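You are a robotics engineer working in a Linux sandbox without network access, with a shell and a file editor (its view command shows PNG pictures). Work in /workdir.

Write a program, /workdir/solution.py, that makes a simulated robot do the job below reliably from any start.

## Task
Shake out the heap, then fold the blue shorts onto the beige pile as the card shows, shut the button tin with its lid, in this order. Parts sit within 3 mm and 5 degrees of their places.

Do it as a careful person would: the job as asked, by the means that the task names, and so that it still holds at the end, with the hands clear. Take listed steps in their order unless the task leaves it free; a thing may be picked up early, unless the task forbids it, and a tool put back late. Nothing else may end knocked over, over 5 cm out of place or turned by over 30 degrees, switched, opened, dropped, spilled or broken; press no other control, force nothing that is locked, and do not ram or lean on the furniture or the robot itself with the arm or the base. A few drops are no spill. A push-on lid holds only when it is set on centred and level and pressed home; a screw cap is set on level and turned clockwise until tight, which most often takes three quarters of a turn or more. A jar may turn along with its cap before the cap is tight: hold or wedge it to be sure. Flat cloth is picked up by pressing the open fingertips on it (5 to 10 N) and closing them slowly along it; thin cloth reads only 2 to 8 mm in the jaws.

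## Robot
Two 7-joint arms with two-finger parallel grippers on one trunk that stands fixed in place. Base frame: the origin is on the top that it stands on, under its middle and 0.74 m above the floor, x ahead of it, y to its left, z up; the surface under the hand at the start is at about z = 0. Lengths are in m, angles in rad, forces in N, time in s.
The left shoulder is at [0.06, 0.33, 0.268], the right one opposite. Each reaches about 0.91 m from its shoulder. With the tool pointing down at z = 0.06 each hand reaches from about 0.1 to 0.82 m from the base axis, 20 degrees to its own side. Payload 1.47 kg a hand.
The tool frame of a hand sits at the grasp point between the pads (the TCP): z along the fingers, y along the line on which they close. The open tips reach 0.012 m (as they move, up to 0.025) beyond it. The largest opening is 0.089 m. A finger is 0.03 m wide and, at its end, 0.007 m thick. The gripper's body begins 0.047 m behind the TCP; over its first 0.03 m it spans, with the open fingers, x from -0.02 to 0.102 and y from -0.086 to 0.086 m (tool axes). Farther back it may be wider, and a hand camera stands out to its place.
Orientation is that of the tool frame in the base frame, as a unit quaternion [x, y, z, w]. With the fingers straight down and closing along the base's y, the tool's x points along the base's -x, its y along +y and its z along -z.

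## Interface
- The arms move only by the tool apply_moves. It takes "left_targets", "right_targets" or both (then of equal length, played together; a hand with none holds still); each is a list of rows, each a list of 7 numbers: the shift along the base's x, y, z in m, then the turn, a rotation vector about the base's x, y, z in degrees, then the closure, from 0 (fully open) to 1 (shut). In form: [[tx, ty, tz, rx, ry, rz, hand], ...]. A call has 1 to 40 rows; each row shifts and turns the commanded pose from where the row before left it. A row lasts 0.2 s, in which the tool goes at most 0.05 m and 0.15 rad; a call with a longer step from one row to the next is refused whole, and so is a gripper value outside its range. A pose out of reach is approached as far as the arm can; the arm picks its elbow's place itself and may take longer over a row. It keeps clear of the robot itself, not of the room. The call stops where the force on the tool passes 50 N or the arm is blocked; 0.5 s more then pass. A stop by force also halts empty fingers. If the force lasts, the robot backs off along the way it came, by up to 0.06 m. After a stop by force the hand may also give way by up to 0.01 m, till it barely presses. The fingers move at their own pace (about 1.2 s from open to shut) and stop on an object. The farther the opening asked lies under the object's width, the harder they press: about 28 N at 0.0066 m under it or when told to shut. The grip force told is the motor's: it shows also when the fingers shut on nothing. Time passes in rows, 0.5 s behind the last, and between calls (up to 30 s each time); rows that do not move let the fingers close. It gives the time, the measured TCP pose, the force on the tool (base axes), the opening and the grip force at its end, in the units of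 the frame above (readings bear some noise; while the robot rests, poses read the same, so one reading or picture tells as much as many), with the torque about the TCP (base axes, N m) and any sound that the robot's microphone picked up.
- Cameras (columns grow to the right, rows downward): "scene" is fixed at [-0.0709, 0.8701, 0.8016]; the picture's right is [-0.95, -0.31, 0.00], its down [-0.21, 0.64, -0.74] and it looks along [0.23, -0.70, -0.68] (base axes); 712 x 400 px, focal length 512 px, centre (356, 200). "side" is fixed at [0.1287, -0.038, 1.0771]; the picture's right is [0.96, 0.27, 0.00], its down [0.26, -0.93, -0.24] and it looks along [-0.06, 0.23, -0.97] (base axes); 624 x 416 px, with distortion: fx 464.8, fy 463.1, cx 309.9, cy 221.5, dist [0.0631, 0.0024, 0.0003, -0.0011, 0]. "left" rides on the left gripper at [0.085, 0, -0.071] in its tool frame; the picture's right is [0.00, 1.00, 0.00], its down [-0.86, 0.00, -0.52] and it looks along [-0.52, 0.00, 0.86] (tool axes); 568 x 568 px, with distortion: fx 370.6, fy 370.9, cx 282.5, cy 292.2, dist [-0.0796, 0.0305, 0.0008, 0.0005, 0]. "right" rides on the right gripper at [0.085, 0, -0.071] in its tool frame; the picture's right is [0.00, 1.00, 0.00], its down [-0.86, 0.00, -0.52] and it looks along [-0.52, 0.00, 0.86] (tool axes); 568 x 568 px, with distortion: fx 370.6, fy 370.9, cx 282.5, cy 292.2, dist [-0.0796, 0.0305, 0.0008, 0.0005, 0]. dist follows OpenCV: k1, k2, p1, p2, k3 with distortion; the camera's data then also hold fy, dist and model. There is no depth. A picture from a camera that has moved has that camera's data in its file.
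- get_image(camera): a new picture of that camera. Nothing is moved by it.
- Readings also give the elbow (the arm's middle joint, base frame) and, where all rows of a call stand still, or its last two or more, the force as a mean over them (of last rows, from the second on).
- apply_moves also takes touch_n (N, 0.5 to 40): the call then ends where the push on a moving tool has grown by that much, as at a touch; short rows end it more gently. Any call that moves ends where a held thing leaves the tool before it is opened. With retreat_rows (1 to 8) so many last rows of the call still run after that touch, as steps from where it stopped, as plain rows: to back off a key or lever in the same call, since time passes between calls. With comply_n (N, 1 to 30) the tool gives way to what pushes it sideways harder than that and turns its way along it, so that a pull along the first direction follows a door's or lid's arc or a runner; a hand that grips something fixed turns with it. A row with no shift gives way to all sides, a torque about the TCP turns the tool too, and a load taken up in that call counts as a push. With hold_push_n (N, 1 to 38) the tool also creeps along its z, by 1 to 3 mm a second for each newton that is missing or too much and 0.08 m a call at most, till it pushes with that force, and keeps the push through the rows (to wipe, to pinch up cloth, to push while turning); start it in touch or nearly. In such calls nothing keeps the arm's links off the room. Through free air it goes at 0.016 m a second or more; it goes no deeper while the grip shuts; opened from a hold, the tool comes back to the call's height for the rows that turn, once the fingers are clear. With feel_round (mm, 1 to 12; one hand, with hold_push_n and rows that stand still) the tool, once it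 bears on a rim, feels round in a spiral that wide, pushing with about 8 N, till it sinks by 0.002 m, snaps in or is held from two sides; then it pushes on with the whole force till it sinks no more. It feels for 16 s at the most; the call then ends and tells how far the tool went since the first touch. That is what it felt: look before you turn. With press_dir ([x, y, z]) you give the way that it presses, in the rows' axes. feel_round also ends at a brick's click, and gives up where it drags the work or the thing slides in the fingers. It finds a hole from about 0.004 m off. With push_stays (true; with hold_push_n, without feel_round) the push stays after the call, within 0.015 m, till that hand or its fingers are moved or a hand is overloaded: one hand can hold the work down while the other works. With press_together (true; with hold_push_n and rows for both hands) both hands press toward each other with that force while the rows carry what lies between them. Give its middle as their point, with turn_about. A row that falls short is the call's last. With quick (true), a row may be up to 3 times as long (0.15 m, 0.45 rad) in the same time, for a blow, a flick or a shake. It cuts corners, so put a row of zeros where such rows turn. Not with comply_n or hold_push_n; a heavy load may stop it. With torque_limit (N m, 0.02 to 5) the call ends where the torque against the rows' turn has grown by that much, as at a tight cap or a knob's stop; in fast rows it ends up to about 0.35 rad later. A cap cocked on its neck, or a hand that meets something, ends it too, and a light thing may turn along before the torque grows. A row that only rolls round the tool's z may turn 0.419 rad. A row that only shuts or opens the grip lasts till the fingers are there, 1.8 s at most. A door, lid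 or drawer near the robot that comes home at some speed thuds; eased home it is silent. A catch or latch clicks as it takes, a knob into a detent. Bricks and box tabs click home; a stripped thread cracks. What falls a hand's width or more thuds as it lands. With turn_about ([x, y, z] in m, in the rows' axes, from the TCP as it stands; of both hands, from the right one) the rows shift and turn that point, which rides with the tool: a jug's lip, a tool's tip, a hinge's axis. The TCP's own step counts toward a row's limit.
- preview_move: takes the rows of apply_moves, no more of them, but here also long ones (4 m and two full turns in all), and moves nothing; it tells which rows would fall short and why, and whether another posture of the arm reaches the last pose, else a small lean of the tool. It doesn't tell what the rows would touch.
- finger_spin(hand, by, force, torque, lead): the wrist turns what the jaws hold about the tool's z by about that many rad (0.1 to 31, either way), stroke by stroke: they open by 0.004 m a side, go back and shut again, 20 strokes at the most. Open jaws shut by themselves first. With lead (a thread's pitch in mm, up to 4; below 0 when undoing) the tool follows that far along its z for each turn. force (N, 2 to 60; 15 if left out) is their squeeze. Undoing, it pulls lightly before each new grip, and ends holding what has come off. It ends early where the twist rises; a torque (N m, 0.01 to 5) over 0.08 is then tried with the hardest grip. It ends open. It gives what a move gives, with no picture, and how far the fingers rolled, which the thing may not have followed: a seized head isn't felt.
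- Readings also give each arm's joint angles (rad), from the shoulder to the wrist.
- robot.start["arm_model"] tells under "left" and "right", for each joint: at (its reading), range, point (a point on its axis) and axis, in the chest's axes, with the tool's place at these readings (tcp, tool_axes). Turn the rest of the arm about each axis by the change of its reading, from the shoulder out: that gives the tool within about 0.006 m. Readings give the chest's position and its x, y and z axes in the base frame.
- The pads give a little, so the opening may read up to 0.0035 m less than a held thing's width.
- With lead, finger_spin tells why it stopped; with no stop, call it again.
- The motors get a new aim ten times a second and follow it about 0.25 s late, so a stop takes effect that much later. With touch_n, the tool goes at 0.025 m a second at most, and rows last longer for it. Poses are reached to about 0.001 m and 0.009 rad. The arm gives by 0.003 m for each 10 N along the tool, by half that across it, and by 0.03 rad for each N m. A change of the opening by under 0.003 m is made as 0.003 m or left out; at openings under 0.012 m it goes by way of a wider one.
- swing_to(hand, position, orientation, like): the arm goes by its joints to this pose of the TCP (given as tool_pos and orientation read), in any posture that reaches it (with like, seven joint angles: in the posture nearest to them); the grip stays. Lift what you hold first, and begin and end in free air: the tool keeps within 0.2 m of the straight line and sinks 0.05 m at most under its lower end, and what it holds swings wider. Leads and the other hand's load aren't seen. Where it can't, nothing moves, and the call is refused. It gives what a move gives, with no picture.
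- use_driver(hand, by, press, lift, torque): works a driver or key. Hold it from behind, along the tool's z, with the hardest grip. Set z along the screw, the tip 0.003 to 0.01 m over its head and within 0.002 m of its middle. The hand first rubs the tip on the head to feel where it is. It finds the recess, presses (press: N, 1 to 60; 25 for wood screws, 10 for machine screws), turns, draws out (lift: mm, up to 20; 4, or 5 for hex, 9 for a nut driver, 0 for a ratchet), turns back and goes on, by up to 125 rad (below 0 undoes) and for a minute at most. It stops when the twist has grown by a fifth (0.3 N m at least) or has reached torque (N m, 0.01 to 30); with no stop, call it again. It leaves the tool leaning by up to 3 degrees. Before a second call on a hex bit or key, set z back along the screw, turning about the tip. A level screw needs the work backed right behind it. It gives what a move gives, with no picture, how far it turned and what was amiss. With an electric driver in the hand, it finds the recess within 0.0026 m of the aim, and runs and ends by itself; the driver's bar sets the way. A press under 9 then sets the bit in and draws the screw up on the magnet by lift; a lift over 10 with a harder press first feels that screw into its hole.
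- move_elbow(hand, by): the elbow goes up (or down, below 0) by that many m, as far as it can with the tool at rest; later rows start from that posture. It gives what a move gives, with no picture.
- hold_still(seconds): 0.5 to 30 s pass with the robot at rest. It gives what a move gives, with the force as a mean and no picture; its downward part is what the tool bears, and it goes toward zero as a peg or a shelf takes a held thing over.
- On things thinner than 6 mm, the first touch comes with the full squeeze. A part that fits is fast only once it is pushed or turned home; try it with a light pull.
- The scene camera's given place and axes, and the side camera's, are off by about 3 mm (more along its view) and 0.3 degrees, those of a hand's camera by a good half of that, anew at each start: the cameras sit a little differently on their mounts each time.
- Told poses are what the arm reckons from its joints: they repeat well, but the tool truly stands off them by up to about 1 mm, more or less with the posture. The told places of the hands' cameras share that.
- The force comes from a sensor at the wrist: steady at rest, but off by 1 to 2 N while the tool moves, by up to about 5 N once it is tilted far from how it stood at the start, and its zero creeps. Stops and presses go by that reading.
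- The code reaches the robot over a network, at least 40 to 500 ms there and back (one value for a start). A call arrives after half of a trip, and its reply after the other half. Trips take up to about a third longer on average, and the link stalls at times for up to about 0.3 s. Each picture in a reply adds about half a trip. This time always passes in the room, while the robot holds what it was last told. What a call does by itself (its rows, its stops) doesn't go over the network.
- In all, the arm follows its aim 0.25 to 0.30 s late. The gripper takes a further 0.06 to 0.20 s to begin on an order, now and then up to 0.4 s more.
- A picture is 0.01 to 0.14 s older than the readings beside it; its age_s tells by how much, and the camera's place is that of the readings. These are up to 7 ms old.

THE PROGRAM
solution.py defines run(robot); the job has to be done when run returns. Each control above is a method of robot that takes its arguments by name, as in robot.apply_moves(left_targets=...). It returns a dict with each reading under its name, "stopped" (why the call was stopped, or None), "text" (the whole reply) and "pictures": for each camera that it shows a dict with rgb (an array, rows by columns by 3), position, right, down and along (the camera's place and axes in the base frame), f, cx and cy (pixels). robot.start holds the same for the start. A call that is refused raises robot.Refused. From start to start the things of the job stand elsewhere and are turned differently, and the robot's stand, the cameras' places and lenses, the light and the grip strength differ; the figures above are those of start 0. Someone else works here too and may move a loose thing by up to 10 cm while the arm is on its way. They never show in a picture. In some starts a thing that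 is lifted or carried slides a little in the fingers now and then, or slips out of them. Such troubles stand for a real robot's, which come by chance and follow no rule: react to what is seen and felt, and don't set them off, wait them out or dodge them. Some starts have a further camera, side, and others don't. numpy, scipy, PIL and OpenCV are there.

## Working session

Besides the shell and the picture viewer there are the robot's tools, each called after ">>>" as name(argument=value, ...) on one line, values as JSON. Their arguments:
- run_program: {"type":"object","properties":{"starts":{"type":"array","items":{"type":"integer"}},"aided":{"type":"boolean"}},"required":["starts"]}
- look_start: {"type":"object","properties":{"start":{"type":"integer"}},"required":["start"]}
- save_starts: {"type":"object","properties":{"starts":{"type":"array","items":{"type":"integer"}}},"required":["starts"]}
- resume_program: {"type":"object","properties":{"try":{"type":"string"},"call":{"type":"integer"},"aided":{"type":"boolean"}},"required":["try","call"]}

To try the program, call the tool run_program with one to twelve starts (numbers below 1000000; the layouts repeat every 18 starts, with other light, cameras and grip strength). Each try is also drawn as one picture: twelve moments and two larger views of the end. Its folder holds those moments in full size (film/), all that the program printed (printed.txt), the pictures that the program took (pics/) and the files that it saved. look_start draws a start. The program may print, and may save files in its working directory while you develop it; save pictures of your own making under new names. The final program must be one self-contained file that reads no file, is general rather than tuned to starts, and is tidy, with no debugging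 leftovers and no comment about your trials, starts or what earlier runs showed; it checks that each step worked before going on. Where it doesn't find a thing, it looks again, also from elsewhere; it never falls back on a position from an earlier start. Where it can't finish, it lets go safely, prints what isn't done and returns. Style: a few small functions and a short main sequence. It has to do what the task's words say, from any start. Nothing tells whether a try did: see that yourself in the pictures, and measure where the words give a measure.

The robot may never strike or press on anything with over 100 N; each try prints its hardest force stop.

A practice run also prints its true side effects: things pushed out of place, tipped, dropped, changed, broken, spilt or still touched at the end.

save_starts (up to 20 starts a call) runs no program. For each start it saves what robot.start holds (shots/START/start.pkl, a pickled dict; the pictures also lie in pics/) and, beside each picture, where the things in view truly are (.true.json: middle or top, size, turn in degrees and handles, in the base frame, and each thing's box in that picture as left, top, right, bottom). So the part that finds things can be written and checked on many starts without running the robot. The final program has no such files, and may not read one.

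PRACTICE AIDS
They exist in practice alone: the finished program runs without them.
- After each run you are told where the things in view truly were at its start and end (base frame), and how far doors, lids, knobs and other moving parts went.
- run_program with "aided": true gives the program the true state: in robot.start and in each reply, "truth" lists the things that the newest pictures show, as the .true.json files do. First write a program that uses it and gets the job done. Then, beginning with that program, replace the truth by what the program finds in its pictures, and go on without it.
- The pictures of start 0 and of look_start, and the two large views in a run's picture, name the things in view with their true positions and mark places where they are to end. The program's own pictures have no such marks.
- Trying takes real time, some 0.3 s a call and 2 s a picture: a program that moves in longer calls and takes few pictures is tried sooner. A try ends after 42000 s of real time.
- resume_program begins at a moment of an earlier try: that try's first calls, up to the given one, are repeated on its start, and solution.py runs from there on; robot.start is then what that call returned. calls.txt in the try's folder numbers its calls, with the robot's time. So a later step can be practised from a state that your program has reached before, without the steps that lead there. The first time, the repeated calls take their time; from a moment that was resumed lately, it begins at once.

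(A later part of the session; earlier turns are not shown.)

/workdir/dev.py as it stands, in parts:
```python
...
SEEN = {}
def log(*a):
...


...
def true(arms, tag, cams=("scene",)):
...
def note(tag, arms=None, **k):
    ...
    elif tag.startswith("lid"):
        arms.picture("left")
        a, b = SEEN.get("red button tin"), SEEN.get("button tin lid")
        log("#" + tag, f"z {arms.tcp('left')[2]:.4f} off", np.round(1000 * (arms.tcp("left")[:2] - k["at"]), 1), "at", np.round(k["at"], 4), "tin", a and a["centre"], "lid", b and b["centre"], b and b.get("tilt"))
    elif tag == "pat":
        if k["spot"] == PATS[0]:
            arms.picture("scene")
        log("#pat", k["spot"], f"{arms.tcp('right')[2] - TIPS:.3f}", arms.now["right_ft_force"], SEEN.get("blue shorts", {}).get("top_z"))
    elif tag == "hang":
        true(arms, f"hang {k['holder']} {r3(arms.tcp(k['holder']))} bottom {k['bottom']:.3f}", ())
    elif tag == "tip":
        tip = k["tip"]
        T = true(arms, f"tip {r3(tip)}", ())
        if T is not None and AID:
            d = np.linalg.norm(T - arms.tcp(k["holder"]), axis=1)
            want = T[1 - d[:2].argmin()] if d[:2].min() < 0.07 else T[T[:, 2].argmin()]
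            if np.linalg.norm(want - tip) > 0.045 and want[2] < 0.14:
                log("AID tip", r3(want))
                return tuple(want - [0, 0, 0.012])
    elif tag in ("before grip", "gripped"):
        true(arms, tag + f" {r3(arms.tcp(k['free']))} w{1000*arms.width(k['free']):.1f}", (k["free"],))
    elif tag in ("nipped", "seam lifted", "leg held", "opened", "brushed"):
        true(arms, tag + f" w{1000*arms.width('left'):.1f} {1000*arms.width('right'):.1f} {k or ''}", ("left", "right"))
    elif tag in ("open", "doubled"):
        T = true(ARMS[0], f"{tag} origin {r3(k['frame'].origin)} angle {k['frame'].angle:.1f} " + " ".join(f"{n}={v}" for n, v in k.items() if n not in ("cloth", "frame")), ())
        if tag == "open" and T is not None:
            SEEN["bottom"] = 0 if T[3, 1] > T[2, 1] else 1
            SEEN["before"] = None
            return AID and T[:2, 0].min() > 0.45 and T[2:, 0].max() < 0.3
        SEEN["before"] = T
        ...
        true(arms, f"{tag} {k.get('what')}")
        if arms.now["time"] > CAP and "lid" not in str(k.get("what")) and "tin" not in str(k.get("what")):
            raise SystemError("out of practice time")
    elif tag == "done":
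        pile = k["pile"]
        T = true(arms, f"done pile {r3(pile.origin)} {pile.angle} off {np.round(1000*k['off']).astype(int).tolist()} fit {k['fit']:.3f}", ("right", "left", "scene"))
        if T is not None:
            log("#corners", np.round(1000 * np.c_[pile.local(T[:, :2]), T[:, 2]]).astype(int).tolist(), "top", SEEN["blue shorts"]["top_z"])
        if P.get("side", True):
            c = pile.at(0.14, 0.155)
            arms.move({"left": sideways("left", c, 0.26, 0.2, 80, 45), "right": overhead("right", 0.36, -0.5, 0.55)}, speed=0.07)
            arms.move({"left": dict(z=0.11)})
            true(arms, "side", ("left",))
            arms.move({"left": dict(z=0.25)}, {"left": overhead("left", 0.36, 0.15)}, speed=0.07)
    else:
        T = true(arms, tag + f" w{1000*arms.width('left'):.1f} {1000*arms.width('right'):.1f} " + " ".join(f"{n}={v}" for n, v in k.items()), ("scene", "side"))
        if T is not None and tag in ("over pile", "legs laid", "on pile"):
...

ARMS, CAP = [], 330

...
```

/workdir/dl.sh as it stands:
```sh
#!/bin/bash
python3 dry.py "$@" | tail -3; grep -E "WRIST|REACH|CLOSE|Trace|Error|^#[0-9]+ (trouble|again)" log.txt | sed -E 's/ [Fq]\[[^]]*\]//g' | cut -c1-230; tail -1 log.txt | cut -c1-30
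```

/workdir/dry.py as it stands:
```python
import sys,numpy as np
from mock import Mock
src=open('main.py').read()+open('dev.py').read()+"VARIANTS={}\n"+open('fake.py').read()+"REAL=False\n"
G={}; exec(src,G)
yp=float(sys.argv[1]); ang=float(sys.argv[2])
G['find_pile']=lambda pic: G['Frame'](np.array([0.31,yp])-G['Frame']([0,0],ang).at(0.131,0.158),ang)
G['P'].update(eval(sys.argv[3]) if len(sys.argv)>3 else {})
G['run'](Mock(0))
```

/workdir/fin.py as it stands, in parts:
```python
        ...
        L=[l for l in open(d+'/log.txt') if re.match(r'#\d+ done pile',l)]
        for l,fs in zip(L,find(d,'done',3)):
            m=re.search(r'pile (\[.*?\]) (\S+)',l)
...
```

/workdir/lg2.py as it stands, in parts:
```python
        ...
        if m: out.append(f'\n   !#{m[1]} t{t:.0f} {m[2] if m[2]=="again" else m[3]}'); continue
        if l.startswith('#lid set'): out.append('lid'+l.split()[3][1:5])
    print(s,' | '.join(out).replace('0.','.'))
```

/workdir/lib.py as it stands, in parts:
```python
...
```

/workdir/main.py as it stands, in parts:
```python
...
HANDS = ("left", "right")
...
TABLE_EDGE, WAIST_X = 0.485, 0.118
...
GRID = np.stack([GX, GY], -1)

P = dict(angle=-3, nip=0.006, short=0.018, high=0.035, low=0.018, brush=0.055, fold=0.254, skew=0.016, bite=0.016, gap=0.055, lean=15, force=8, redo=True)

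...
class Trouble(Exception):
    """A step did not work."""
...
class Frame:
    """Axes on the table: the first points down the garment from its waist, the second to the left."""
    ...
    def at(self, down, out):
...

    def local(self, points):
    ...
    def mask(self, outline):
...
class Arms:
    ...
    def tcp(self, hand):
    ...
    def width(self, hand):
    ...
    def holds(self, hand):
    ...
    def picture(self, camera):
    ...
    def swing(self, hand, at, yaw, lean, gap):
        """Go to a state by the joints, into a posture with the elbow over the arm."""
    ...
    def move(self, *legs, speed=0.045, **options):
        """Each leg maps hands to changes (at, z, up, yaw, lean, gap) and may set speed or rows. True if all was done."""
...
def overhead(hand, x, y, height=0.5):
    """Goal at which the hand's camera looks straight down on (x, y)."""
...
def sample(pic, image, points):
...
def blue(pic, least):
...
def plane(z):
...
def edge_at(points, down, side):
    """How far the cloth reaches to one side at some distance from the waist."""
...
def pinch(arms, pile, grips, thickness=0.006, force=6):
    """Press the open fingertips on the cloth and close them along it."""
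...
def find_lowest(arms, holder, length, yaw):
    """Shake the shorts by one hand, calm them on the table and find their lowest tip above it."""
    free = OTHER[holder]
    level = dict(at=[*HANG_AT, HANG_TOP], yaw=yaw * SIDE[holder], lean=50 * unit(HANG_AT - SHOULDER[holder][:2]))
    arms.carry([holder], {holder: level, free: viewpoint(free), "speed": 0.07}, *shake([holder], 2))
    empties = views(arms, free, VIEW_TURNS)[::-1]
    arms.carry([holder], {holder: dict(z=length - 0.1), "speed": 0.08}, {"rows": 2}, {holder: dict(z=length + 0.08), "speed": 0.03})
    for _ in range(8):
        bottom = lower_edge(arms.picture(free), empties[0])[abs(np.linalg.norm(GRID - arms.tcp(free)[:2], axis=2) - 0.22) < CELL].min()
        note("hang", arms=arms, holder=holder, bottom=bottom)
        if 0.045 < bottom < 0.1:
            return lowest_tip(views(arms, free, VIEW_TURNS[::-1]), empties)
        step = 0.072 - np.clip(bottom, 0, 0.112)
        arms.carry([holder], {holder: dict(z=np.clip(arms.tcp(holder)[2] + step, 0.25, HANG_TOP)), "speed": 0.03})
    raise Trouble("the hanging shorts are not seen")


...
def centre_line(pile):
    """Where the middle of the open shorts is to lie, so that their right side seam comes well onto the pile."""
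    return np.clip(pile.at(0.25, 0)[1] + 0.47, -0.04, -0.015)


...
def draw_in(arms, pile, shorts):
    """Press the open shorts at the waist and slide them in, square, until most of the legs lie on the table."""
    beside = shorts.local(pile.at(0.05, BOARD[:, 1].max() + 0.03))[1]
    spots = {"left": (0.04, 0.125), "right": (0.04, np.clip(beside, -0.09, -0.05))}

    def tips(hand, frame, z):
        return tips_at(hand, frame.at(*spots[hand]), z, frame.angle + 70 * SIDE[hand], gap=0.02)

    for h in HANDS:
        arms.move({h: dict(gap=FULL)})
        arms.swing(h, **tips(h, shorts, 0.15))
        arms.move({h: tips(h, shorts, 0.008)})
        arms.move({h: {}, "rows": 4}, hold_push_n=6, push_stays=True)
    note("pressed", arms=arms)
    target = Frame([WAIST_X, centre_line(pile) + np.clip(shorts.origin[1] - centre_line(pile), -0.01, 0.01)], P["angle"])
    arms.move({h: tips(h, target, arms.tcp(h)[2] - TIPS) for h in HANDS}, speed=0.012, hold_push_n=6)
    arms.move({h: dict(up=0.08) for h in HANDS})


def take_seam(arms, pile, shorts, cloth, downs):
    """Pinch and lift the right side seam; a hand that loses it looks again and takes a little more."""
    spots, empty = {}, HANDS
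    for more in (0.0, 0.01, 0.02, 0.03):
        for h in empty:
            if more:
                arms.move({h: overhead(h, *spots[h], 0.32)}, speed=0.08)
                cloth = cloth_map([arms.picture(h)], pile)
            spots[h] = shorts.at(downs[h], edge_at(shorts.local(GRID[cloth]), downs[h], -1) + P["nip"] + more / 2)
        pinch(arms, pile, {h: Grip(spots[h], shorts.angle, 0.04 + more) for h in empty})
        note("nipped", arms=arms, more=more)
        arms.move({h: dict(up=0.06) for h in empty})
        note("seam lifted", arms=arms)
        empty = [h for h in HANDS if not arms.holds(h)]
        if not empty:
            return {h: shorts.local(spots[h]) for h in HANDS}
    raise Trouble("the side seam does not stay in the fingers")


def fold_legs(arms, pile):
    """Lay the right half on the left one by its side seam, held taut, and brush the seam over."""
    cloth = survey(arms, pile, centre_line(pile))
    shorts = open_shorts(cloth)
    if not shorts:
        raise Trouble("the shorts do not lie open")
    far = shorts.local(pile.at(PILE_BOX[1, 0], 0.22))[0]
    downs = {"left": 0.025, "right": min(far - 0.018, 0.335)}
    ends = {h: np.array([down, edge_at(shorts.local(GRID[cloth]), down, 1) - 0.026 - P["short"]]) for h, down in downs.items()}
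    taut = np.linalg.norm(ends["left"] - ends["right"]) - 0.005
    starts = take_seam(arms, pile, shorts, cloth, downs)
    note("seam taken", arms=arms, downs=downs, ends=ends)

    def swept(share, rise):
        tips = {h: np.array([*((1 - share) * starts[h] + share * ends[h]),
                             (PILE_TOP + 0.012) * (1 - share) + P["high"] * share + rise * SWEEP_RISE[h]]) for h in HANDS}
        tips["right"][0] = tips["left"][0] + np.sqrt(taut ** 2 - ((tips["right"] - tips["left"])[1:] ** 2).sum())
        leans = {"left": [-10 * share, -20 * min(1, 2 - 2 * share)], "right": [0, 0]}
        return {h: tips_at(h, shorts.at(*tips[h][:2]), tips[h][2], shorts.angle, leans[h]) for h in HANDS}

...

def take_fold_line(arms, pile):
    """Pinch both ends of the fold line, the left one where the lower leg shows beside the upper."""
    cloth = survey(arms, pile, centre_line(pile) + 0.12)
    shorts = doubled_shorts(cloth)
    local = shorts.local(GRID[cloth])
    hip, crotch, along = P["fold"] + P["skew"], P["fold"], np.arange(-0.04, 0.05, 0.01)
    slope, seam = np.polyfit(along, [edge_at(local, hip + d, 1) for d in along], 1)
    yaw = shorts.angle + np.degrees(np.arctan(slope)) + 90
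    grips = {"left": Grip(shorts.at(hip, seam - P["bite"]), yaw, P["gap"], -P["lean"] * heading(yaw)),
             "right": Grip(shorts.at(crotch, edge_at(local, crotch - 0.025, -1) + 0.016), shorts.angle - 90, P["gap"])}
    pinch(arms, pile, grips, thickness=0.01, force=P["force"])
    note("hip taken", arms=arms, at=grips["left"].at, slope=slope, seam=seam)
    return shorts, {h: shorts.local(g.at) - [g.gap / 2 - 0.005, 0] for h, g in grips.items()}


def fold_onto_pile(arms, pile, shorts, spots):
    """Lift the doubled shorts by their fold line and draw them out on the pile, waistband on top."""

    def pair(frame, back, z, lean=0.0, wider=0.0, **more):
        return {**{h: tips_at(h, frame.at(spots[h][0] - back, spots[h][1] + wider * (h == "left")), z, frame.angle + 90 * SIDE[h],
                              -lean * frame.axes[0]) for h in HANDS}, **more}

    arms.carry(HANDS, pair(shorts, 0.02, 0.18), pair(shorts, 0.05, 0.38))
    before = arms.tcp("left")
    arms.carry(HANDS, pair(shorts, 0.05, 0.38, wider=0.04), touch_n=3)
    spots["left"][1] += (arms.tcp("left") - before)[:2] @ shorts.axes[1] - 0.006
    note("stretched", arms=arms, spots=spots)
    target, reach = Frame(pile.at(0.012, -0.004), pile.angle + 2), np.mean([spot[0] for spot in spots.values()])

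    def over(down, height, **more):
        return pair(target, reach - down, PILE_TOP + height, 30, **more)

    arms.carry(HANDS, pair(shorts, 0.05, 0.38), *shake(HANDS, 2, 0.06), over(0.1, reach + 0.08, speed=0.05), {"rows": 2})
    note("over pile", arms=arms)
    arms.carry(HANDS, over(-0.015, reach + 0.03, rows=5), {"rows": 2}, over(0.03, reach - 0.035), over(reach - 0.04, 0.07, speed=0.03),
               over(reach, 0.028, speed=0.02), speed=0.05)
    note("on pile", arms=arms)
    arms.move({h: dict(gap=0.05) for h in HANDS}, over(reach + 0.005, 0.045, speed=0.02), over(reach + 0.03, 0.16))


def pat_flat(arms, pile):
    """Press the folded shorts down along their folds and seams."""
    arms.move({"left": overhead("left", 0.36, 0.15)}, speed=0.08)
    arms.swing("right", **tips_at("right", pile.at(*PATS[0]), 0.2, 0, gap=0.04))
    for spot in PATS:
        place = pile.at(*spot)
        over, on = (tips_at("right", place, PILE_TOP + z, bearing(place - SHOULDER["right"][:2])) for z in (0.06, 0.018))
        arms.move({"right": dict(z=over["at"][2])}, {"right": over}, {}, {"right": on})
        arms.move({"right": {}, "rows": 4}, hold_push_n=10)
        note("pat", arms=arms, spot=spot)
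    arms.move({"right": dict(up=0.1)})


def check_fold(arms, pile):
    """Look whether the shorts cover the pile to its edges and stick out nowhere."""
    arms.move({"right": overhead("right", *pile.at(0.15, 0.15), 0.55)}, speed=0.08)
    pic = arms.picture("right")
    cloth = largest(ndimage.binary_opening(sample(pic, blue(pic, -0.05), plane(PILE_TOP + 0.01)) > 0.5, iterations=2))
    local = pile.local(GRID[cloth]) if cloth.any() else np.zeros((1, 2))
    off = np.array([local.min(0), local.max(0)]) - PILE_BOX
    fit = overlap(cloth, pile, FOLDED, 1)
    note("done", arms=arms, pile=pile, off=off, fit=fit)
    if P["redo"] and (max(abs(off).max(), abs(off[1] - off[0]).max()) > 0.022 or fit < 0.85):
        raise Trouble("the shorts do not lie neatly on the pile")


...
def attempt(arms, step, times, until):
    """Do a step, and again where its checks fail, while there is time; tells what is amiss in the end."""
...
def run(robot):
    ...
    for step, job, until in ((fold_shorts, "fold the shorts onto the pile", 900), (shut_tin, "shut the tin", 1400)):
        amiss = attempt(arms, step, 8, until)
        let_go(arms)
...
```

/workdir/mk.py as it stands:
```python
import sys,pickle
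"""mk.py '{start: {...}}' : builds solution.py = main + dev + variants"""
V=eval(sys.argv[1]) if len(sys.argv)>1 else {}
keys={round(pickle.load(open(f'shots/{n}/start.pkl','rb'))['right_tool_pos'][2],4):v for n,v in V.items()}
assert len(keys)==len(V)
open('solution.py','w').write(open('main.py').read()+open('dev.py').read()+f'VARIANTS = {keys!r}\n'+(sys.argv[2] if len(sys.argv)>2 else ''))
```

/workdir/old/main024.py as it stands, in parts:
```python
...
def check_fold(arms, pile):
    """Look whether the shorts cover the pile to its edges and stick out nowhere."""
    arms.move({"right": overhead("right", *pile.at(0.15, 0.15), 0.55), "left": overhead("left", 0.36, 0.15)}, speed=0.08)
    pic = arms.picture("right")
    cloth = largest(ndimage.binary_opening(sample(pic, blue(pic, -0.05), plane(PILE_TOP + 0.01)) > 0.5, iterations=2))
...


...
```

View /workdir/v/a.png

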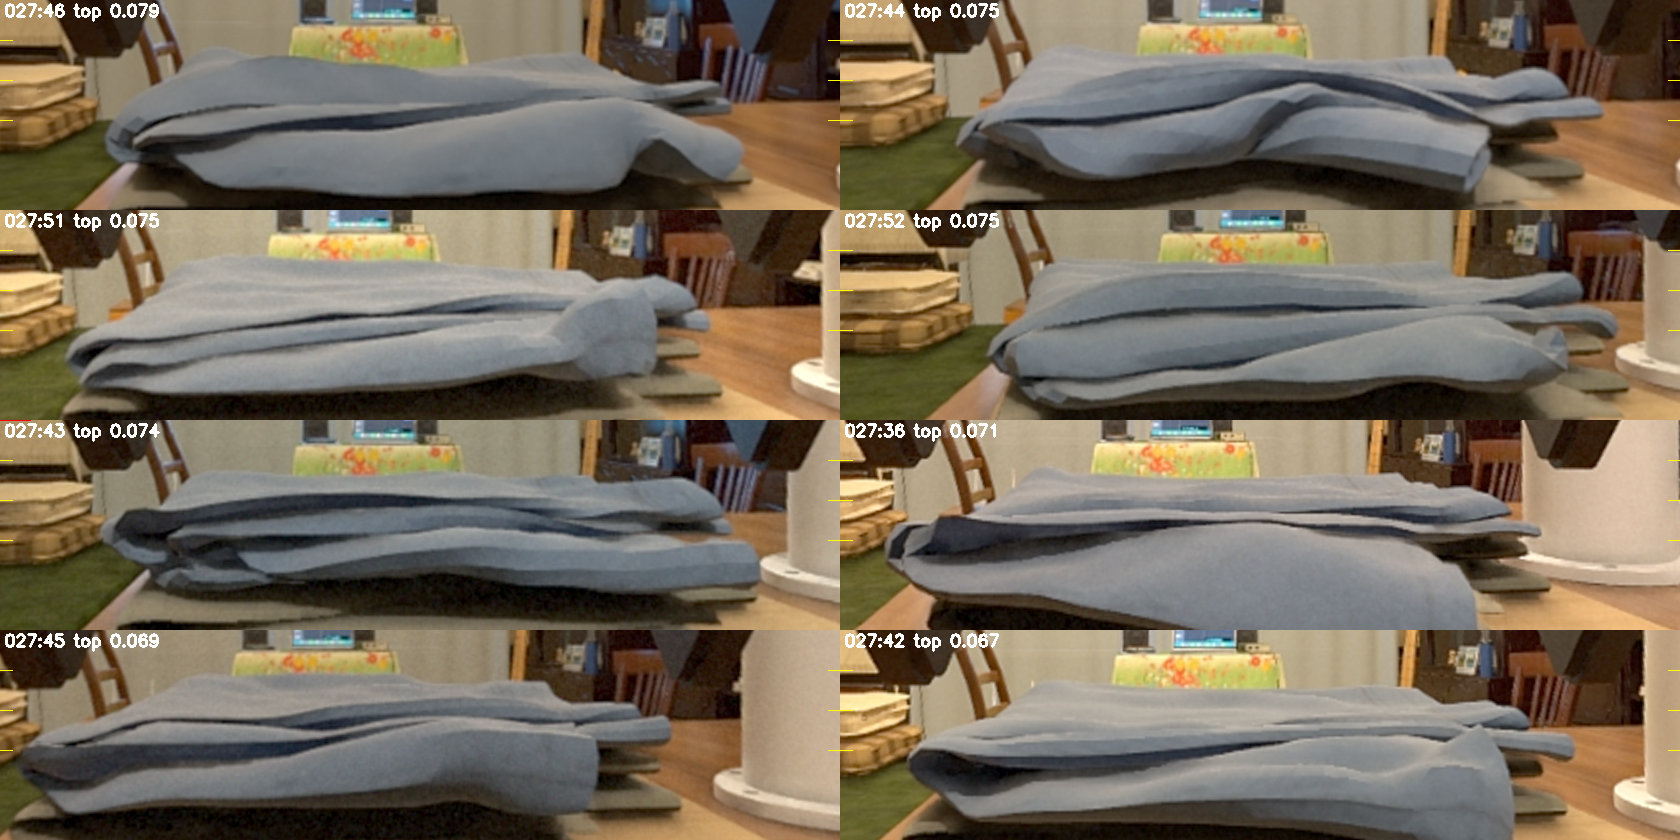

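```bash
cd /workdir; cp main.py old/main027.py; python3 - <<'E'
s=open('main.py').read()
def rep(a,b,n=1):
    global s
    assert s.count(a)==n,(a,s.count(a))
    s=s.replace(a,b)
rep("""    for _ in range(8):
        bottom =""","""    for _ in range(14):
        bottom =""")
rep("step = 0.072 - np.clip(bottom, 0, 0.112)","step = 0.6 * (0.072 - np.clip(bottom, -0.02, 0.15))")
rep("np.clip(pile.at(0.25, 0)[1] + 0.47, -0.04, -0.015)","np.clip(pile.at(0.25, 0)[1] + 0.455, -0.06, -0.015)")
rep("""    target = Frame([WAIST_X, centre_line(pile) + np.clip(shorts.origin[1] - centre_line(pile), -0.01, 0.01)], P["angle"])
""","""    target = Frame([WAIST_X, np.clip(shorts.origin[1], *np.maximum(centre_line(pile) + [-0.01, 0.01], -0.04))], P["angle"])
""")
rep('''    """Pinch and lift the right side seam; a hand that loses it looks again and takes a little more."""
    spots, empty = {}, HANDS''','''    """Pinch and lift the right side seam; a hand that loses it looks again and takes a little more. Tells where and how much."""
    spots, extra, empty = {}, {}, HANDS''')
rep('''+ P["nip"] + more / 2)
''','''+ P["nip"][h] + more / 2)
            extra[h] = more
''')
rep("return {h: shorts.local(spots[h]) for h in HANDS}","return {h: shorts.local(spots[h]) for h in HANDS}, extra")
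rep('''    ends = {h: np.array([down, edge_at(shorts.local(GRID[cloth]), down, 1) - 0.026 - P["short"]]) for h, down in downs.items()}
    taut = np.linalg.norm(ends["left"] - ends["right"]) - 0.005
    starts = take_seam(arms, pile, shorts, cloth, downs)
''','''    starts, extra = take_seam(arms, pile, shorts, cloth, downs)
    ends = {h: np.array([down, edge_at(shorts.local(GRID[cloth]), down, 1) - 0.026 - P["short"] - 1.2 * extra[h]]) for h, down in downs.items()}
    taut = np.linalg.norm(ends["left"] - ends["right"]) - 0.005
''')
rep('''    pinch(arms, pile, grips, thickness=0.01, force=P["force"])
    note("hip taken", arms=arms, at=grips["left"].at, slope=slope, seam=seam)
    return shorts, {h: shorts.local(g.at) - [g.gap / 2 - 0.005, 0] for h, g in grips.items()}
''','''    empty = HANDS
    for _ in range(4):
        pinch(arms, pile, {h: grips[h] for h in empty}, thickness=0.01, force=P["force"])
        note("hip taken", arms=arms, at=grips["left"].at, slope=slope, seam=seam)
        if "left" in empty:
            try_hip(arms, Frame(shorts.at(hip, seam), yaw - 90))
        empty = [h for h in HANDS if not arms.holds(h)]
        if not empty:
            return shorts, {h: shorts.local(g.at) - [g.gap / 2 - 0.005, 0] for h, g in grips.items()}
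        arms.move({h: dict(gap=P["gap"]) for h in empty}, {h: dict(up=0.06) for h in empty})
    raise Trouble("the fold line does not stay in the fingers")
''')
rep('''def take_fold_line(arms, pile):''','''def try_hip(arms, seam):
    """Lift the left hand's pinch and look under it; if the lower leg stays lying, lay the upper one back a little."""
    arms.move({"left": dict(up=0.05)}, {"left": dict(at=arms.tcp("left")[:2] - 0.022 * seam.axes[1])})
    pic = arms.picture("left")
    under = seam.mask(np.array([[-0.015, -0.012], [0.015, -0.012], [0.015, -0.03], [-0.015, -0.03]]))
    note("hip lifted", arms=arms, behind=sample(pic, blue(pic, -0.05), plane(0.003))[under].mean())
    if sample(pic, blue(pic, -0.05), plane(0.003))[under].mean() > 0.5:
        arms.move({"left": dict(up=-0.035)}, {"left": dict(gap=P["gap"])})


def take_fold_line(arms, pile):''')
rep("pile.at(0.012, -0.004), pile.angle + 2","pile.at(0.012, 0), pile.angle + 2")
a=s.index("PATS = "); b=s.index("\nCELL = ")
s=s[:a]+'''PATS = ((0.25, 0.04), (0.25, 0.13), (0.25, 0.225), (0.195, 0.245), (0.195, 0.15), (0.195, 0.04), (0.14, 0.04), (0.14, 0.12),
        (0.165, 0.2), (0.145, 0.25), (0.1, 0.25), (0.1, 0.185), (0.03, 0.16), (0.085, 0.04), (0.025, 0.035))
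'''+s[b:]
rep('''    arms.move({"left": overhead("left", 0.36, 0.15)}, speed=0.08)
    arms.swing("right", **tips_at''','''    arms.swing("right", **tips_at''')
rep('''0.55)}, speed=0.08)
    pic = arms.picture("right")''','''0.55), "left": overhead("left", 0.36, 0.15)}, speed=0.08)
    pic = arms.picture("right")''')
rep('''    pat_flat(arms, pile)
    check_fold''','''    check_fold(arms, pile)
    pat_flat(arms, pile)
    check_fold''')
rep("nip=0.006, short=0.018","nip=dict(left=0.006, right=0.006), short=0.016")
rep("attempt(arms, step, 8, until)","attempt(arms, step, 12, until)")
open('main.py','w').write(s)
d=open('dev.py').read()
d=d.replace('''    elif tag == "hang":''','''    elif tag == "hip lifted":
        true(arms, f"hip lifted w{1000*arms.width('left'):.1f} behind={k['behind']:.2f}", ())
    elif tag == "hang":''')
d=d.replace('''        if P.get("side", True):''','''        SEEN["dones"] = SEEN.get("dones", 0) + 1
        if P.get("side", True) and SEEN["dones"] % 2 == 0:''')
d=d.replace('''elif tag in ("nipped", "seam lifted", "leg held", "opened", "brushed"):''','''elif tag in ("nipped", "opened", "before grip", "spread", "pressed", "seam taken", "stretched"):
        log(f"#{arms.robot.n}", tag, f"w{1000*arms.width('left'):.1f} {1000*arms.width('right'):.1f} {k or ''}")
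    elif tag in ("seam lifted", "leg held", "brushed"):''')
d=d.replace('''elif tag in ("before grip", "gripped"):''','''elif tag == "gripped":''')
d=d.replace("ARMS, CAP = [], 330","ARMS, CAP = [], 170")
open('dev.py','w').write(d)
l=open('lg2.py').read()
l=l.replace('''        if l.startswith('#lid set')''','''        m=re.match(r'#(\\d+) hip lifted (\\S+) behind=(\\S+)',l)
        if m: out.append(f'behind {m[3]}'); continue
        if l.startswith('#lid set')''')
open('lg2.py','w').write(l)
E
./dl.sh -0.375 -2 "{'redo':False}"; ./dl.sh -0.375 -2 "{'redo':False,'lean':25,'wy':-0.02}";  ./dl.sh -0.26 8 "{'redo':False,'lean':25}"; grep -E "hip lifted|open origin" log.txt | cut -c1-100
```

```text
finished
  #64 t106.2 r4 | l [0.133,-0.236,0.044] w3.0 | r [0.436,-0.334,0.074] w3.0 WRIST left 0.34 at [ 0.13 -0.23  0.11]
  #143 t225.6 r7 | r [0.325,-0
finished
  #64 t106.5 r4 | l [0.133,-0.236,0.044] w3.0 | r [0.436,-0.334,0.074] w3.0 WRIST left 0.34 at [ 0.13 -0.23  0.11]
  #143 t225.8 r7 | r [0.325,-0
finished
  #64 t106.7 r4 | l [0.133,-0.192,0.044] w3.0 | r [0.419,-0.285,0.074] w3.0 WRIST left 0.29 at [ 0.13 -0.18  0.11]
  #69 t116.5 r4 | l [0.155,0.124,0.059] w3.0 | r [0.44,0.186,0.059] w3.0 WRIST left 0.31 at [ 0.13 -0.17  0.12]
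  #143 t225.0 r7 | r [0.325,-0
#51 open origin [0.184,0.015] angle 0.0 fit=0.9985206058471293 waist=0.37000000000000033 good=True
#63 open origin [0.118,-0.015] angle -3.1 fit=0.9998245614035087 waist=0.37054014627297843 good=True
#83 hip lifted w3.0 behind=0.00
```

```bash
cd /workdir; V1="dict(nip=dict(left=0.0,right=0.006),redo=False)"; V2="dict(nip=dict(left=0.0,right=0.006),lean=25,redo=False)"; V3="dict(nip=dict(left=0.003,right=0.006),short=0.004,redo=False)"; V4="dict(nip=dict(left=0.003,right=0.006),short=0.004,lean=25,redo=False)"
python3 mk.py "{1:$V1,9:$V1,2:$V1, 15:$V2,10:$V2,7:$V2, 8:$V3,0:$V3,12:$V3, 6:$V4,4:$V4,16:$V4}" "
def shut_tin(arms): pass
"; tail -4 solution.py | cut -c1-200
```

```text
AID = False
VARIANTS = {0.355: {'nip': {'left': 0.0, 'right': 0.006}, 'redo': False}, 0.3189: {'nip': {'left': 0.0, 'right': 0.006}, 'redo': False}, 0.2665: {'nip': {'left': 0.0, 'right': 0.006}, 'redo': False}, 

def shut_tin(arms): pass
```

>>> run_program(starts=[1,9,2,15,10,7,8,0,12,6,4,16], aided=true)

```text
start 1: the program ran to its end; ended at 315 s after 198 calls; force stops 0; side effects: none; picture: runs/028_start1/film.png
truly, at the start (base frame, m): blue shorts middle [0.283, 0.048, 0.029], its own corners (two of the hem, then the upper outer ends) [[0.33, 0.018, 0.001], [0.31, 0.113, 0.001], [0.295, 0.149, 0.036], [0.327, 0.046, 0.003]], the middle of its top edge [0.266, 0.133, 0.042], 20% lying open; red button tin middle [0.28, 0.463, 0.018], turned 74.0 degrees; button tin lid middle [0.424, 0.44, 0.016], turned 74.0 degrees; red band t-shirt middle [0.023, 0.573, 0.037], its own corners (two of the hem, then the upper outer ends) [[-0.036, 0.547, 0.001], [0.015, 0.594, 0.001], [0.129, 0.561, 0.006], [0.049, 0.532, 0.001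]], the middle of its top edge [0.035, 0.559, 0.076], 16% lying open
truly, at the end (base frame, m): blue shorts middle [0.282, -0.47, 0.045], its own corners (two of the hem, then the upper outer ends) [[0.291, -0.279, 0.045], [0.341, -0.46, 0.041], [0.194, -0.579, 0.001], [0.183, -0.323, 0.052]], the middle of its top edge [0.163, -0.482, 0.069], 35% lying open; red button tin middle [0.28, 0.463, 0.018], turned 74.0 degrees; button tin lid middle [0.424, 0.44, 0.016], turned 74.0 degrees; folded shorts middle [0.308, -0.372, 0.032], turned 89.0 degrees; folded shorts middle [0.302, -0.366, 0.016], turned 86.0 degrees; linen board middle [0.302, -0.369, 0.004], turned 88.0 degrees
finished

start 9: the program ran to its end; ended at 229 s after 154 calls; force stops 0; side effects: none; picture: runs/028_start9/film.png
truly, at the start (base frame, m): blue shorts middle [0.285, 0.035, 0.031], its own corners (two of the hem, then the upper outer ends) [[0.333, 0.023, 0.001], [0.321, 0.154, 0.002], [0.218, 0.158, 0.006], [0.196, 0.008, 0.004]], the middle of its top edge [0.26, 0.102, 0.001], 18% lying open; red button tin middle [0.273, 0.445, 0.018], turned 90.0 degrees; button tin lid middle [0.424, 0.466, 0.016], turned 92.0 degrees; red band t-shirt middle [0.023, 0.573, 0.037], its own corners (two of the hem, then the upper outer ends) [[-0.036, 0.547, 0.001], [0.015, 0.594, 0.001], [0.129, 0.561, 0.006], [0.049, 0.532, 0.001]], the middle of its top edge [0.035, 0.559, 0.076], 16% lying open
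truly, at the end (base frame, m): blue shorts middle [0.32, -0.375, 0.049], its own corners (two of the hem, then the upper outer ends) [[0.288, -0.245, 0.041], [0.276, -0.186, 0.035], [0.171, -0.3, 0.045], [0.181, -0.326, 0.057]], the middle of its top edge [0.161, -0.494, 0.043], 32% lying open; red button tin middle [0.273, 0.445, 0.018], turned 90.0 degrees; button tin lid middle [0.424, 0.466, 0.016], turned 92.0 degrees; folded shorts middle [0.311, -0.36, 0.032], turned 83.0 degrees; folded shorts middle [0.305, -0.353, 0.016], turned 81.0 degrees
finished

start 2: the program ran to its end; ended at 270 s after 154 calls; force stops 0; side effects: none; picture: runs/028_start2/film.png
truly, at the start (base frame, m): blue shorts middle [0.283, 0.048, 0.029], its own corners (two of the hem, then the upper outer ends) [[0.33, 0.019, 0.001], [0.309, 0.113, 0.001], [0.295, 0.149, 0.036], [0.327, 0.046, 0.003]], the middle of its top edge [0.265, 0.134, 0.042], 20% lying open; red button tin middle [0.279, 0.472, 0.018], turned 106.0 degrees; button tin lid middle [0.428, 0.473, 0.016], turned 102.0 degrees; red band t-shirt middle [0.023, 0.573, 0.037], its own corners (two of the hem, then the upper outer ends) [[-0.036, 0.547, 0.001], [0.014, 0.594, 0.001], [0.128, 0.561, 0.006], [0.049, 0.532, 0.001]], the middle of its top edge [0.035, 0.559, 0.076], 16% lying open
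truly, at the end (base frame, m): blue shorts middle [0.322, -0.345, 0.05], its own corners (two of the hem, then the upper outer ends) [[0.27, -0.248, 0.042], [0.276, -0.177, 0.041], [0.167, -0.287, 0.042], [0.183, -0.316, 0.063]], the middle of its top edge [0.183, -0.478, 0.042], 31% lying open; red button tin middle [0.279, 0.472, 0.018], turned 106.0 degrees; button tin lid middle [0.428, 0.473, 0.016], turned 102.0 degrees; folded shorts middle [0.306, -0.327, 0.032], turned 94.0 degrees
finished

start 15: the program ran to its end; ended at 228 s after 152 calls; force stops 0; side effects: none; picture: runs/028_start15/film.png
truly, at the start (base frame, m): blue shorts middle [0.277, 0.072, 0.029], its own corners (two of the hem, then the upper outer ends) [[0.23, 0.101, 0.001], [0.251, 0.007, 0.001], [0.265, -0.029, 0.036], [0.233, 0.074, 0.003]], the middle of its top edge [0.295, -0.014, 0.042], 20% lying open; red button tin middle [0.29, 0.439, 0.018], turned 104.0 degrees; button tin lid middle [0.404, 0.509, 0.016], turned 65.0 degrees; red band t-shirt middle [0.023, 0.573, 0.037], its own corners (two of the hem, then the upper outer ends) [[-0.036, 0.547, 0.001], [0.015, 0.594, 0.001], [0.129, 0.561, 0.006], [0.049, 0.532, 0.001]], the middle of its top edge [0.035, 0.559, 0.076], 16% lying open
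truly, at the end (base frame, m): blue shorts middle [0.339, -0.382, 0.049], its own corners (two of the hem, then the upper outer ends) [[0.275, -0.236, 0.041], [0.271, -0.216, 0.052], [0.192, -0.32, 0.044], [0.207, -0.335, 0.06]], the middle of its top edge [0.192, -0.514, 0.053], 31% lying open; red button tin middle [0.29, 0.439, 0.018], turned 104.0 degrees; button tin lid middle [0.404, 0.509, 0.016], turned 65.0 degrees; folded shorts middle [0.326, -0.362, 0.032], turned 88.0 degrees; folded shorts middle [0.319, -0.355, 0.016], turned 86.0 degrees
finished

start 10: the program ran to its end; ended at 302 s after 152 calls; force stops 0; side effects: none; picture: runs/028_start10/film.png
truly, at the start (base frame, m): blue shorts middle [0.277, 0.072, 0.029], its own corners (two of the hem, then the upper outer ends) [[0.23, 0.101, 0.001], [0.251, 0.007, 0.001], [0.265, -0.029, 0.036], [0.233, 0.074, 0.003]], the middle of its top edge [0.295, -0.014, 0.042], 20% lying open; red button tin middle [0.292, 0.499, 0.018], turned 74.0 degrees; button tin lid middle [0.428, 0.5, 0.016], turned 100.0 degrees; red band t-shirt middle [0.023, 0.573, 0.037], its own corners (two of the hem, then the upper outer ends) [[-0.036, 0.547, 0.001], [0.015, 0.594, 0.001], [0.129, 0.561, 0.006], [0.049, 0.532, 0.001]], the middle of its top edge [0.035, 0.559, 0.076], 16% lying open
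truly, at the end (base frame, m): blue shorts middle [0.327, -0.392, 0.049], its own corners (two of the hem, then the upper outer ends) [[0.271, -0.277, 0.041], [0.246, -0.224, 0.052], [0.171, -0.335, 0.039], [0.19, -0.357, 0.065]], the middle of its top edge [0.184, -0.532, 0.045], 32% lying open; red button tin middle [0.292, 0.499, 0.018], turned 74.0 degrees; button tin lid middle [0.428, 0.5, 0.016], turned 100.0 degrees; folded shorts middle [0.322, -0.378, 0.032], turned 94.0 degrees; folded shorts middle [0.315, -0.372, 0.016], turned 92.0 degrees; linen board middle [0.316, -0.375, 0.004], turned 93.0 degrees
finished

start 7: the program ran to its end; ended at 237 s after 152 calls; force stops 0; side effects: none; picture: runs/028_start7/film.png
truly, at the start (base frame, m): blue shorts middle [0.283, 0.048, 0.029], its own corners (two of the hem, then the upper outer ends) [[0.33, 0.018, 0.001], [0.31, 0.113, 0.001], [0.295, 0.149, 0.036], [0.327, 0.046, 0.003]], the middle of its top edge [0.266, 0.133, 0.042], 20% lying open; red button tin middle [0.257, 0.46, 0.018], turned 69.0 degrees; button tin lid middle [0.367, 0.451, 0.016], turned 100.0 degrees; red band t-shirt middle [0.023, 0.573, 0.037], its own corners (two of the hem, then the upper outer ends) [[-0.036, 0.547, 0.001], [0.015, 0.594, 0.001], [0.129, 0.561, 0.006], [0.049, 0.532, 0.001]], the middle of its top edge [0.035, 0.559, 0.076], 16% lying open
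truly, at the end (base frame, m): blue shorts middle [0.33, -0.311, 0.049], its own corners (two of the hem, then the upper outer ends) [[0.265, -0.201, 0.041], [0.261, -0.137, 0.055], [0.178, -0.253, 0.042], [0.194, -0.271, 0.059]], the middle of its top edge [0.189, -0.449, 0.044], 31% lying open; red button tin middle [0.257, 0.46, 0.018], turned 69.0 degrees; button tin lid middle [0.367, 0.451, 0.016], turned 100.0 degrees; folded shorts middle [0.321, -0.299, 0.032], turned 93.0 degrees
finished

start 8: the program ran to its end; ended at 243 s after 154 calls; force stops 0; side effects: none; picture: runs/028_start8/film.png
truly, at the start (base frame, m): blue shorts middle [0.285, 0.035, 0.031], its own corners (two of the hem, then the upper outer ends) [[0.333, 0.023, 0.001], [0.321, 0.154, 0.002], [0.218, 0.158, 0.006], [0.196, 0.008, 0.004]], the middle of its top edge [0.26, 0.102, 0.001], 18% lying open; red button tin middle [0.295, 0.497, 0.018], turned 83.0 degrees; button tin lid middle [0.401, 0.433, 0.016], turned 76.0 degrees; red band t-shirt middle [0.023, 0.573, 0.037], its own corners (two of the hem, then the upper outer ends) [[-0.036, 0.547, 0.001], [0.015, 0.594, 0.001], [0.129, 0.561, 0.006], [0.049, 0.532, 0.001]], the middle of its top edge [0.035, 0.559, 0.076], 16% lying open
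truly, at the end (base frame, m): blue shorts middle [0.343, -0.389, 0.049], its own corners (two of the hem, then the upper outer ends) [[0.279, -0.262, 0.042], [0.265, -0.224, 0.041], [0.18, -0.361, 0.045], [0.203, -0.343, 0.057]], the middle of its top edge [0.206, -0.533, 0.056], 32% lying open; red button tin middle [0.295, 0.497, 0.018], turned 83.0 degrees; button tin lid middle [0.401, 0.433, 0.016], turned 76.0 degrees; folded shorts middle [0.325, -0.373, 0.032], turned 95.0 degrees; folded shorts middle [0.32, -0.366, 0.016], turned 93.0 degrees; linen board middle [0.321, -0.369, 0.004], turned 94.0 degrees
finished

start 0: the program ran to its end; ended at 457 s after 234 calls; force stops 0; side effects: none; picture: runs/028_start0/film.png
truly, at the start (base frame, m): blue shorts middle [0.283, 0.048, 0.029], its own corners (two of the hem, then the upper outer ends) [[0.33, 0.019, 0.001], [0.309, 0.113, 0.001], [0.295, 0.149, 0.036], [0.327, 0.046, 0.003]], the middle of its top edge [0.265, 0.134, 0.042], 20% lying open; red button tin middle [0.3, 0.502, 0.018], turned 54.0 degrees; button tin lid middle [0.396, 0.44, 0.016], turned 83.0 degrees; lid mat middle [0.396, 0.44, 0.004], turned 83.0 degrees
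truly, at the end (base frame, m): blue shorts middle [0.319, -0.289, 0.051], its own corners (two of the hem, then the upper outer ends) [[0.304, -0.192, 0.041], [0.258, -0.119, 0.051], [0.176, -0.204, 0.041], [0.192, -0.22, 0.064]], the middle of its top edge [0.156, -0.393, 0.05], 31% lying open; red button tin middle [0.3, 0.502, 0.018], turned 54.0 degrees; button tin lid middle [0.396, 0.44, 0.016], turned 83.0 degrees; folded shorts middle [0.312, -0.266, 0.032], turned 86.0 degrees; folded shorts middle [0.305, -0.26, 0.016], turned 84.0 degrees; linen board middle [0.304, -0.262, 0.004], turned 85.0 degrees
finished

start 12: the program ran to its end; ended at 266 s after 173 calls; force stops 0; side effects: none; picture: runs/028_start12/film.png
truly, at the start (base frame, m): blue shorts middle [0.283, 0.048, 0.029], its own corners (two of the hem, then the upper outer ends) [[0.33, 0.018, 0.001], [0.31, 0.113, 0.001], [0.295, 0.149, 0.036], [0.327, 0.046, 0.003]], the middle of its top edge [0.266, 0.133, 0.042], 20% lying open; red button tin middle [0.263, 0.492, 0.018], turned 114.0 degrees; button tin lid middle [0.378, 0.444, 0.016], turned 90.0 degrees; red band t-shirt middle [0.023, 0.573, 0.037], its own corners (two of the hem, then the upper outer ends) [[-0.036, 0.547, 0.001], [0.015, 0.594, 0.001], [0.129, 0.561, 0.006], [0.049, 0.532, 0.001]], the middle of its top edge [0.035, 0.559, 0.076], 16% lying open
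truly, at the end (base frame, m): blue shorts middle [0.315, -0.349, 0.051], its own corners (two of the hem, then the upper outer ends) [[0.324, -0.242, 0.041], [0.249, -0.176, 0.047], [0.165, -0.278, 0.044], [0.185, -0.258, 0.059]], the middle of its top edge [0.147, -0.438, 0.06], 31% lying open; red button tin middle [0.263, 0.492, 0.018], turned 114.0 degrees; button tin lid middle [0.378, 0.444, 0.016], turned 90.0 degrees; folded shorts middle [0.304, -0.318, 0.032], turned 83.0 degrees
finished

start 6: the program ran to its end; ended at 389 s after 217 calls; force stops 0; side effects: none; picture: runs/028_start6/film.png
truly, at the start (base frame, m): blue shorts middle [0.277, 0.072, 0.029], its own corners (two of the hem, then the upper outer ends) [[0.23, 0.101, 0.001], [0.251, 0.007, 0.001], [0.265, -0.029, 0.036], [0.233, 0.074, 0.003]], the middle of its top edge [0.295, -0.014, 0.042], 20% lying open; red button tin middle [0.263, 0.483, 0.018], turned 94.0 degrees; button tin lid middle [0.355, 0.462, 0.016], turned 82.0 degrees; red band t-shirt middle [0.023, 0.573, 0.037], its own corners (two of the hem, then the upper outer ends) [[-0.036, 0.547, 0.001], [0.015, 0.594, 0.001], [0.129, 0.561, 0.006], [0.049, 0.532, 0.001]], the middle of its top edge [0.035, 0.559, 0.076], 16% lying open
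truly, at the end (base frame, m): blue shorts middle [0.301, -0.426, 0.05], its own corners (two of the hem, then the upper outer ends) [[0.27, -0.264, 0.042], [0.251, -0.426, 0.041], [0.196, -0.488, 0.041], [0.188, -0.341, 0.054]], the middle of its top edge [0.19, -0.531, 0.053], 31% lying open; red button tin middle [0.263, 0.483, 0.018], turned 94.0 degrees; button tin lid middle [0.355, 0.462, 0.016], turned 82.0 degrees; folded shorts middle [0.315, -0.356, 0.032], turned 90.0 degrees; folded shorts middle [0.308, -0.35, 0.016], turned 87.0 degrees
finished

start 4: the program ran to its end; ended at 252 s after 165 calls; force stops 0; side effects: none; picture: runs/028_start4/film.png
truly, at the start (base frame, m): blue shorts middle [0.285, 0.035, 0.031], its own corners (two of the hem, then the upper outer ends) [[0.333, 0.024, 0.001], [0.321, 0.154, 0.002], [0.218, 0.158, 0.006], [0.196, 0.008, 0.004]], the middle of its top edge [0.26, 0.102, 0.001], 18% lying open; red button tin middle [0.253, 0.478, 0.018], turned 66.0 degrees; button tin lid middle [0.374, 0.494, 0.016], turned 59.0 degrees; lid mat middle [0.374, 0.494, 0.004], turned 59.0 degrees
truly, at the end (base frame, m): blue shorts middle [0.325, -0.373, 0.051], its own corners (two of the hem, then the upper outer ends) [[0.223, -0.208, 0.05], [0.337, -0.252, 0.041], [0.178, -0.334, 0.059], [0.209, -0.342, 0.041]], the middle of its top edge [0.167, -0.497, 0.039], 33% lying open; red button tin middle [0.253, 0.478, 0.018], turned 66.0 degrees; button tin lid middle [0.374, 0.494, 0.016], turned 59.0 degrees; folded shorts middle [0.313, -0.358, 0.032], turned 97.0 degrees; folded shorts middle [0.306, -0.352, 0.016], turned 95.0 degrees; linen board middle [0.307, -0.355, 0.004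], turned 96.0 degrees
finished

start 16: the program ran to its end; ended at 256 s after 152 calls; force stops 0; side effects: none; picture: runs/028_start16/film.png
truly, at the start (base frame, m): blue shorts middle [0.277, 0.072, 0.029], its own corners (two of the hem, then the upper outer ends) [[0.23, 0.101, 0.001], [0.251, 0.007, 0.001], [0.265, -0.029, 0.036], [0.233, 0.074, 0.003]], the middle of its top edge [0.295, -0.014, 0.042], 20% lying open; red button tin middle [0.28, 0.468, 0.018], turned 98.0 degrees; button tin lid middle [0.415, 0.505, 0.016], turned 115.0 degrees; red band t-shirt middle [0.023, 0.573, 0.037], its own corners (two of the hem, then the upper outer ends) [[-0.036, 0.547, 0.001], [0.014, 0.594, 0.001], [0.128, 0.561, 0.006], [0.049, 0.532, 0.001]], the middle of its top edge [0.035, 0.559, 0.076], 16% lying open
truly, at the end (base frame, m): blue shorts middle [0.333, -0.305, 0.049], its own corners (two of the hem, then the upper outer ends) [[0.247, -0.201, 0.042], [0.23, -0.148, 0.053], [0.176, -0.273, 0.044], [0.191, -0.252, 0.059]], the middle of its top edge [0.201, -0.441, 0.052], 30% lying open; red button tin middle [0.28, 0.468, 0.018], turned 98.0 degrees; button tin lid middle [0.415, 0.505, 0.016], turned 115.0 degrees; folded shorts middle [0.316, -0.283, 0.032], turned 98.0 degrees
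finished
```

```bash
cd /workdir; S="1 9 2 15 10 7 8 0 12 6 4 16"; python3 lg2.py 028 $S; sed -i "s/for l,fs in zip(L,find(d,'done',3)):/for l,fs in list(zip(L,find(d,'done',3)))[-1:]:/" fin.py; python3 fin.py 028 $S
```

```text
1 H1:17 | H0:25 | 
   !#57 t91 the shorts are not seen | H1:14 | H0:16 | open[.181,-.103]4.1 f.95 | open[.128,-.041]-1.9 f.90 | seam 8.3,2.7 | doubled[.124,-.049]-5.2 f.87 | hip 1.0,1.4 | behind .00 | on 4.1,9.2 | DONE#152 [[-21,-104],[-3,-44]] f.665 top.1 t241 | DONE#190 [[-18,-106],[-3,-44]] f.681 top.077 t302
9 H0:57 | H1:40 | open[.18,-.054].0 f.95 | open[.123,-.042]-1.6 f.92 | seam 3.5,2.9 | doubled[.128,-.061]-3.4 f.83 | hip 6.1,7.0 | behind .00 | on 4.5,6.7 | DONE#108 [[-8,1],[-1,12]] f.915 top.08 t161 | DONE#146 [[-6,-3],[3,12]] f.920 top.071 t219
2 H1:23 | H0:16 | open[.195,.017]-6.1 f.97 | open[.125,-.01]-2.2 f.89 | seam 8.0,2.9 | doubled[.128,-.015]-4.3 f.89 | hip 6.1,11.5 | behind .00 | on 4.5,9.6 | DONE#108 [[2,-3],[-2,9]] f.920 top.085 t190 | DONE#146 [[5,-3],[1,9]] f.921 top.072 t257
15 H1:23 | H0:24 | open[.209,-.061]-2.8 f.96 | open[.129,-.042]-.9 f.91 | seam 8.0,3.2 | doubled[.133,-.053]-2.0 f.89 | hip 6.0,6.9 | behind .00 | on 5.5,4.8 | DONE#106 [[3,-4],[1,-6]] f.942 top.08 t159 | DONE#144 [[5,-2],[2,-5]] f.936 top.074 t216
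10 H1:38 | H0:21 | open[.185,-.027]-5.3 f.96 | open[.125,-.038]-2.9 f.92 | seam 8.0,2.4 | doubled[.134,-.049]-3.1 f.90 | hip 9.5,1.9 | behind .00 | on 9.5,8.0 | DONE#106 [[-9,-1],[-5,1]] f.921 top.077 t211 | DONE#144 [[-6,-3],[-1,0]] f.936 top.068 t285
7 H1:25 | H0:23 | open[.206,.006]-5.6 f.97 | open[.126,-.003]-2.6 f.90 | seam 7.2,2.3 | doubled[.129,-.012]-4.0 f.88 | hip 7.2,8.7 | behind .00 | on 4.2,7.2 | DONE#106 [[-10,5],[-3,9]] f.882 top.081 t168 | DONE#144 [[-3,6],[-2,13]] f.900 top.072 t226
8 H0:32 | H1:24 | open[.181,-.027]-3.4 f.96 | open[.123,-.038]-1.6 f.91 | seam 3.2,3.6 | doubled[.126,-.038]-3.6 f.90 | hip 8.4,7.2 | behind .00 | on 6.8,6.4 | DONE#108 [[-8,-9],[7,2]] f.925 top.086 t171 | DONE#146 [[-6,-8],[11,5]] f.912 top.071 t232
0 STOP#15: (right hand): the held thing left the tool; the commanded p | 
   !#16 t38 the cloth is not in the fingers | H0:49 | W2:21 | 
   !#63 t129 the cloth is not in the fingers | H1:31 | H0:22 | H1:21 | open[.209,-.014].3 f.96 | open[.131,-.009]2.3 f.88 | seam 6.3,2.3 | doubled[.132,-.014].5 f.90 | hip 7.9,7.3 | behind .00 | on 6.9,4.3 | DONE#188 [[-12,-15],[1,-16]] f.886 top.093 t368 | DONE#226 [[-26,-3],[-144,-130]] f.176 top.08 t439
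12 H1:45 | H0:20 | open[.255,.002]-7.6 f.95 | open[.132,-.011].0 f.87 | STOP#73: (right hand): the held thing left the tool; the commanded p | seam 6.0,.0 | STOP#80: (right hand): the held thing left the tool; the commanded p | seam 6.0,.0 | STOP#87: (right hand): the held thing left the tool; the commanded p | seam 6.0,.0 | seam 6.0,4.4 | doubled[.142,-.021]-.4 f.89 | hip 6.5,4.4 | behind .00 | on 5.3,4.4 | DONE#127 [[-7,-9],[5,-18]] f.902 top.097 t196 | DONE#165 [[-3,-6],[14,-16]] f.891 top.079 t254
6 H1:17 | H0:33 | 
   !#57 t105 the shorts are not seen | H1:26x | H1:28 | H0:16 | open[.203,-.056]-1.0 f.96 | open[.129,-.042]-1.6 f.89 | seam 7.1,3.2 | doubled[.13,-.044]-3.8 f.90 | hip 9.7,8.0 | behind .00 | on 3.9,6.9 | DONE#171 [[-12,-33],[-9,-38]] f.808 top.084 t306 | STOP#178: (right hand): the held thing left the tool; the commanded p | DONE#209 [[-4,-41],[-1,-34]] f.805 top.076 t374
4 H0:28 | H1:31 | open[.232,-.004]-7.6 f.94 | open[.123,-.024]-.3 f.88 | STOP#79: (right hand): the held thing left the tool; the commanded p | seam 3.2,.0 | seam 3.2,3.6 | doubled[.13,-.032]-1.9 f.89 | hip 7.2,1.8 | behind .00 | on 5.2,9.5 | DONE#119 [[-21,-2],[2,3]] f.890 top.083 t182 | STOP#144: (right hand): the held thing left the tool; the commanded p | DONE#157 [[-19,-3],[10,3]] f.893 top.073 t239
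16 H1:15 | H0:40 | open[.183,-.002]-2.2 f.96 | open[.125,-.005]-1.6 f.90 | seam 7.1,2.4 | doubled[.129,-.004]-2.7 f.90 | hip 9.9,8.8 | behind .00 | on 8.8,7.1 | DONE#106 [[-2,-5],[-2,-15]] f.909 top.08 t176 | DONE#144 [[5,-3],[2,-10]] f.926 top.07 t242
```

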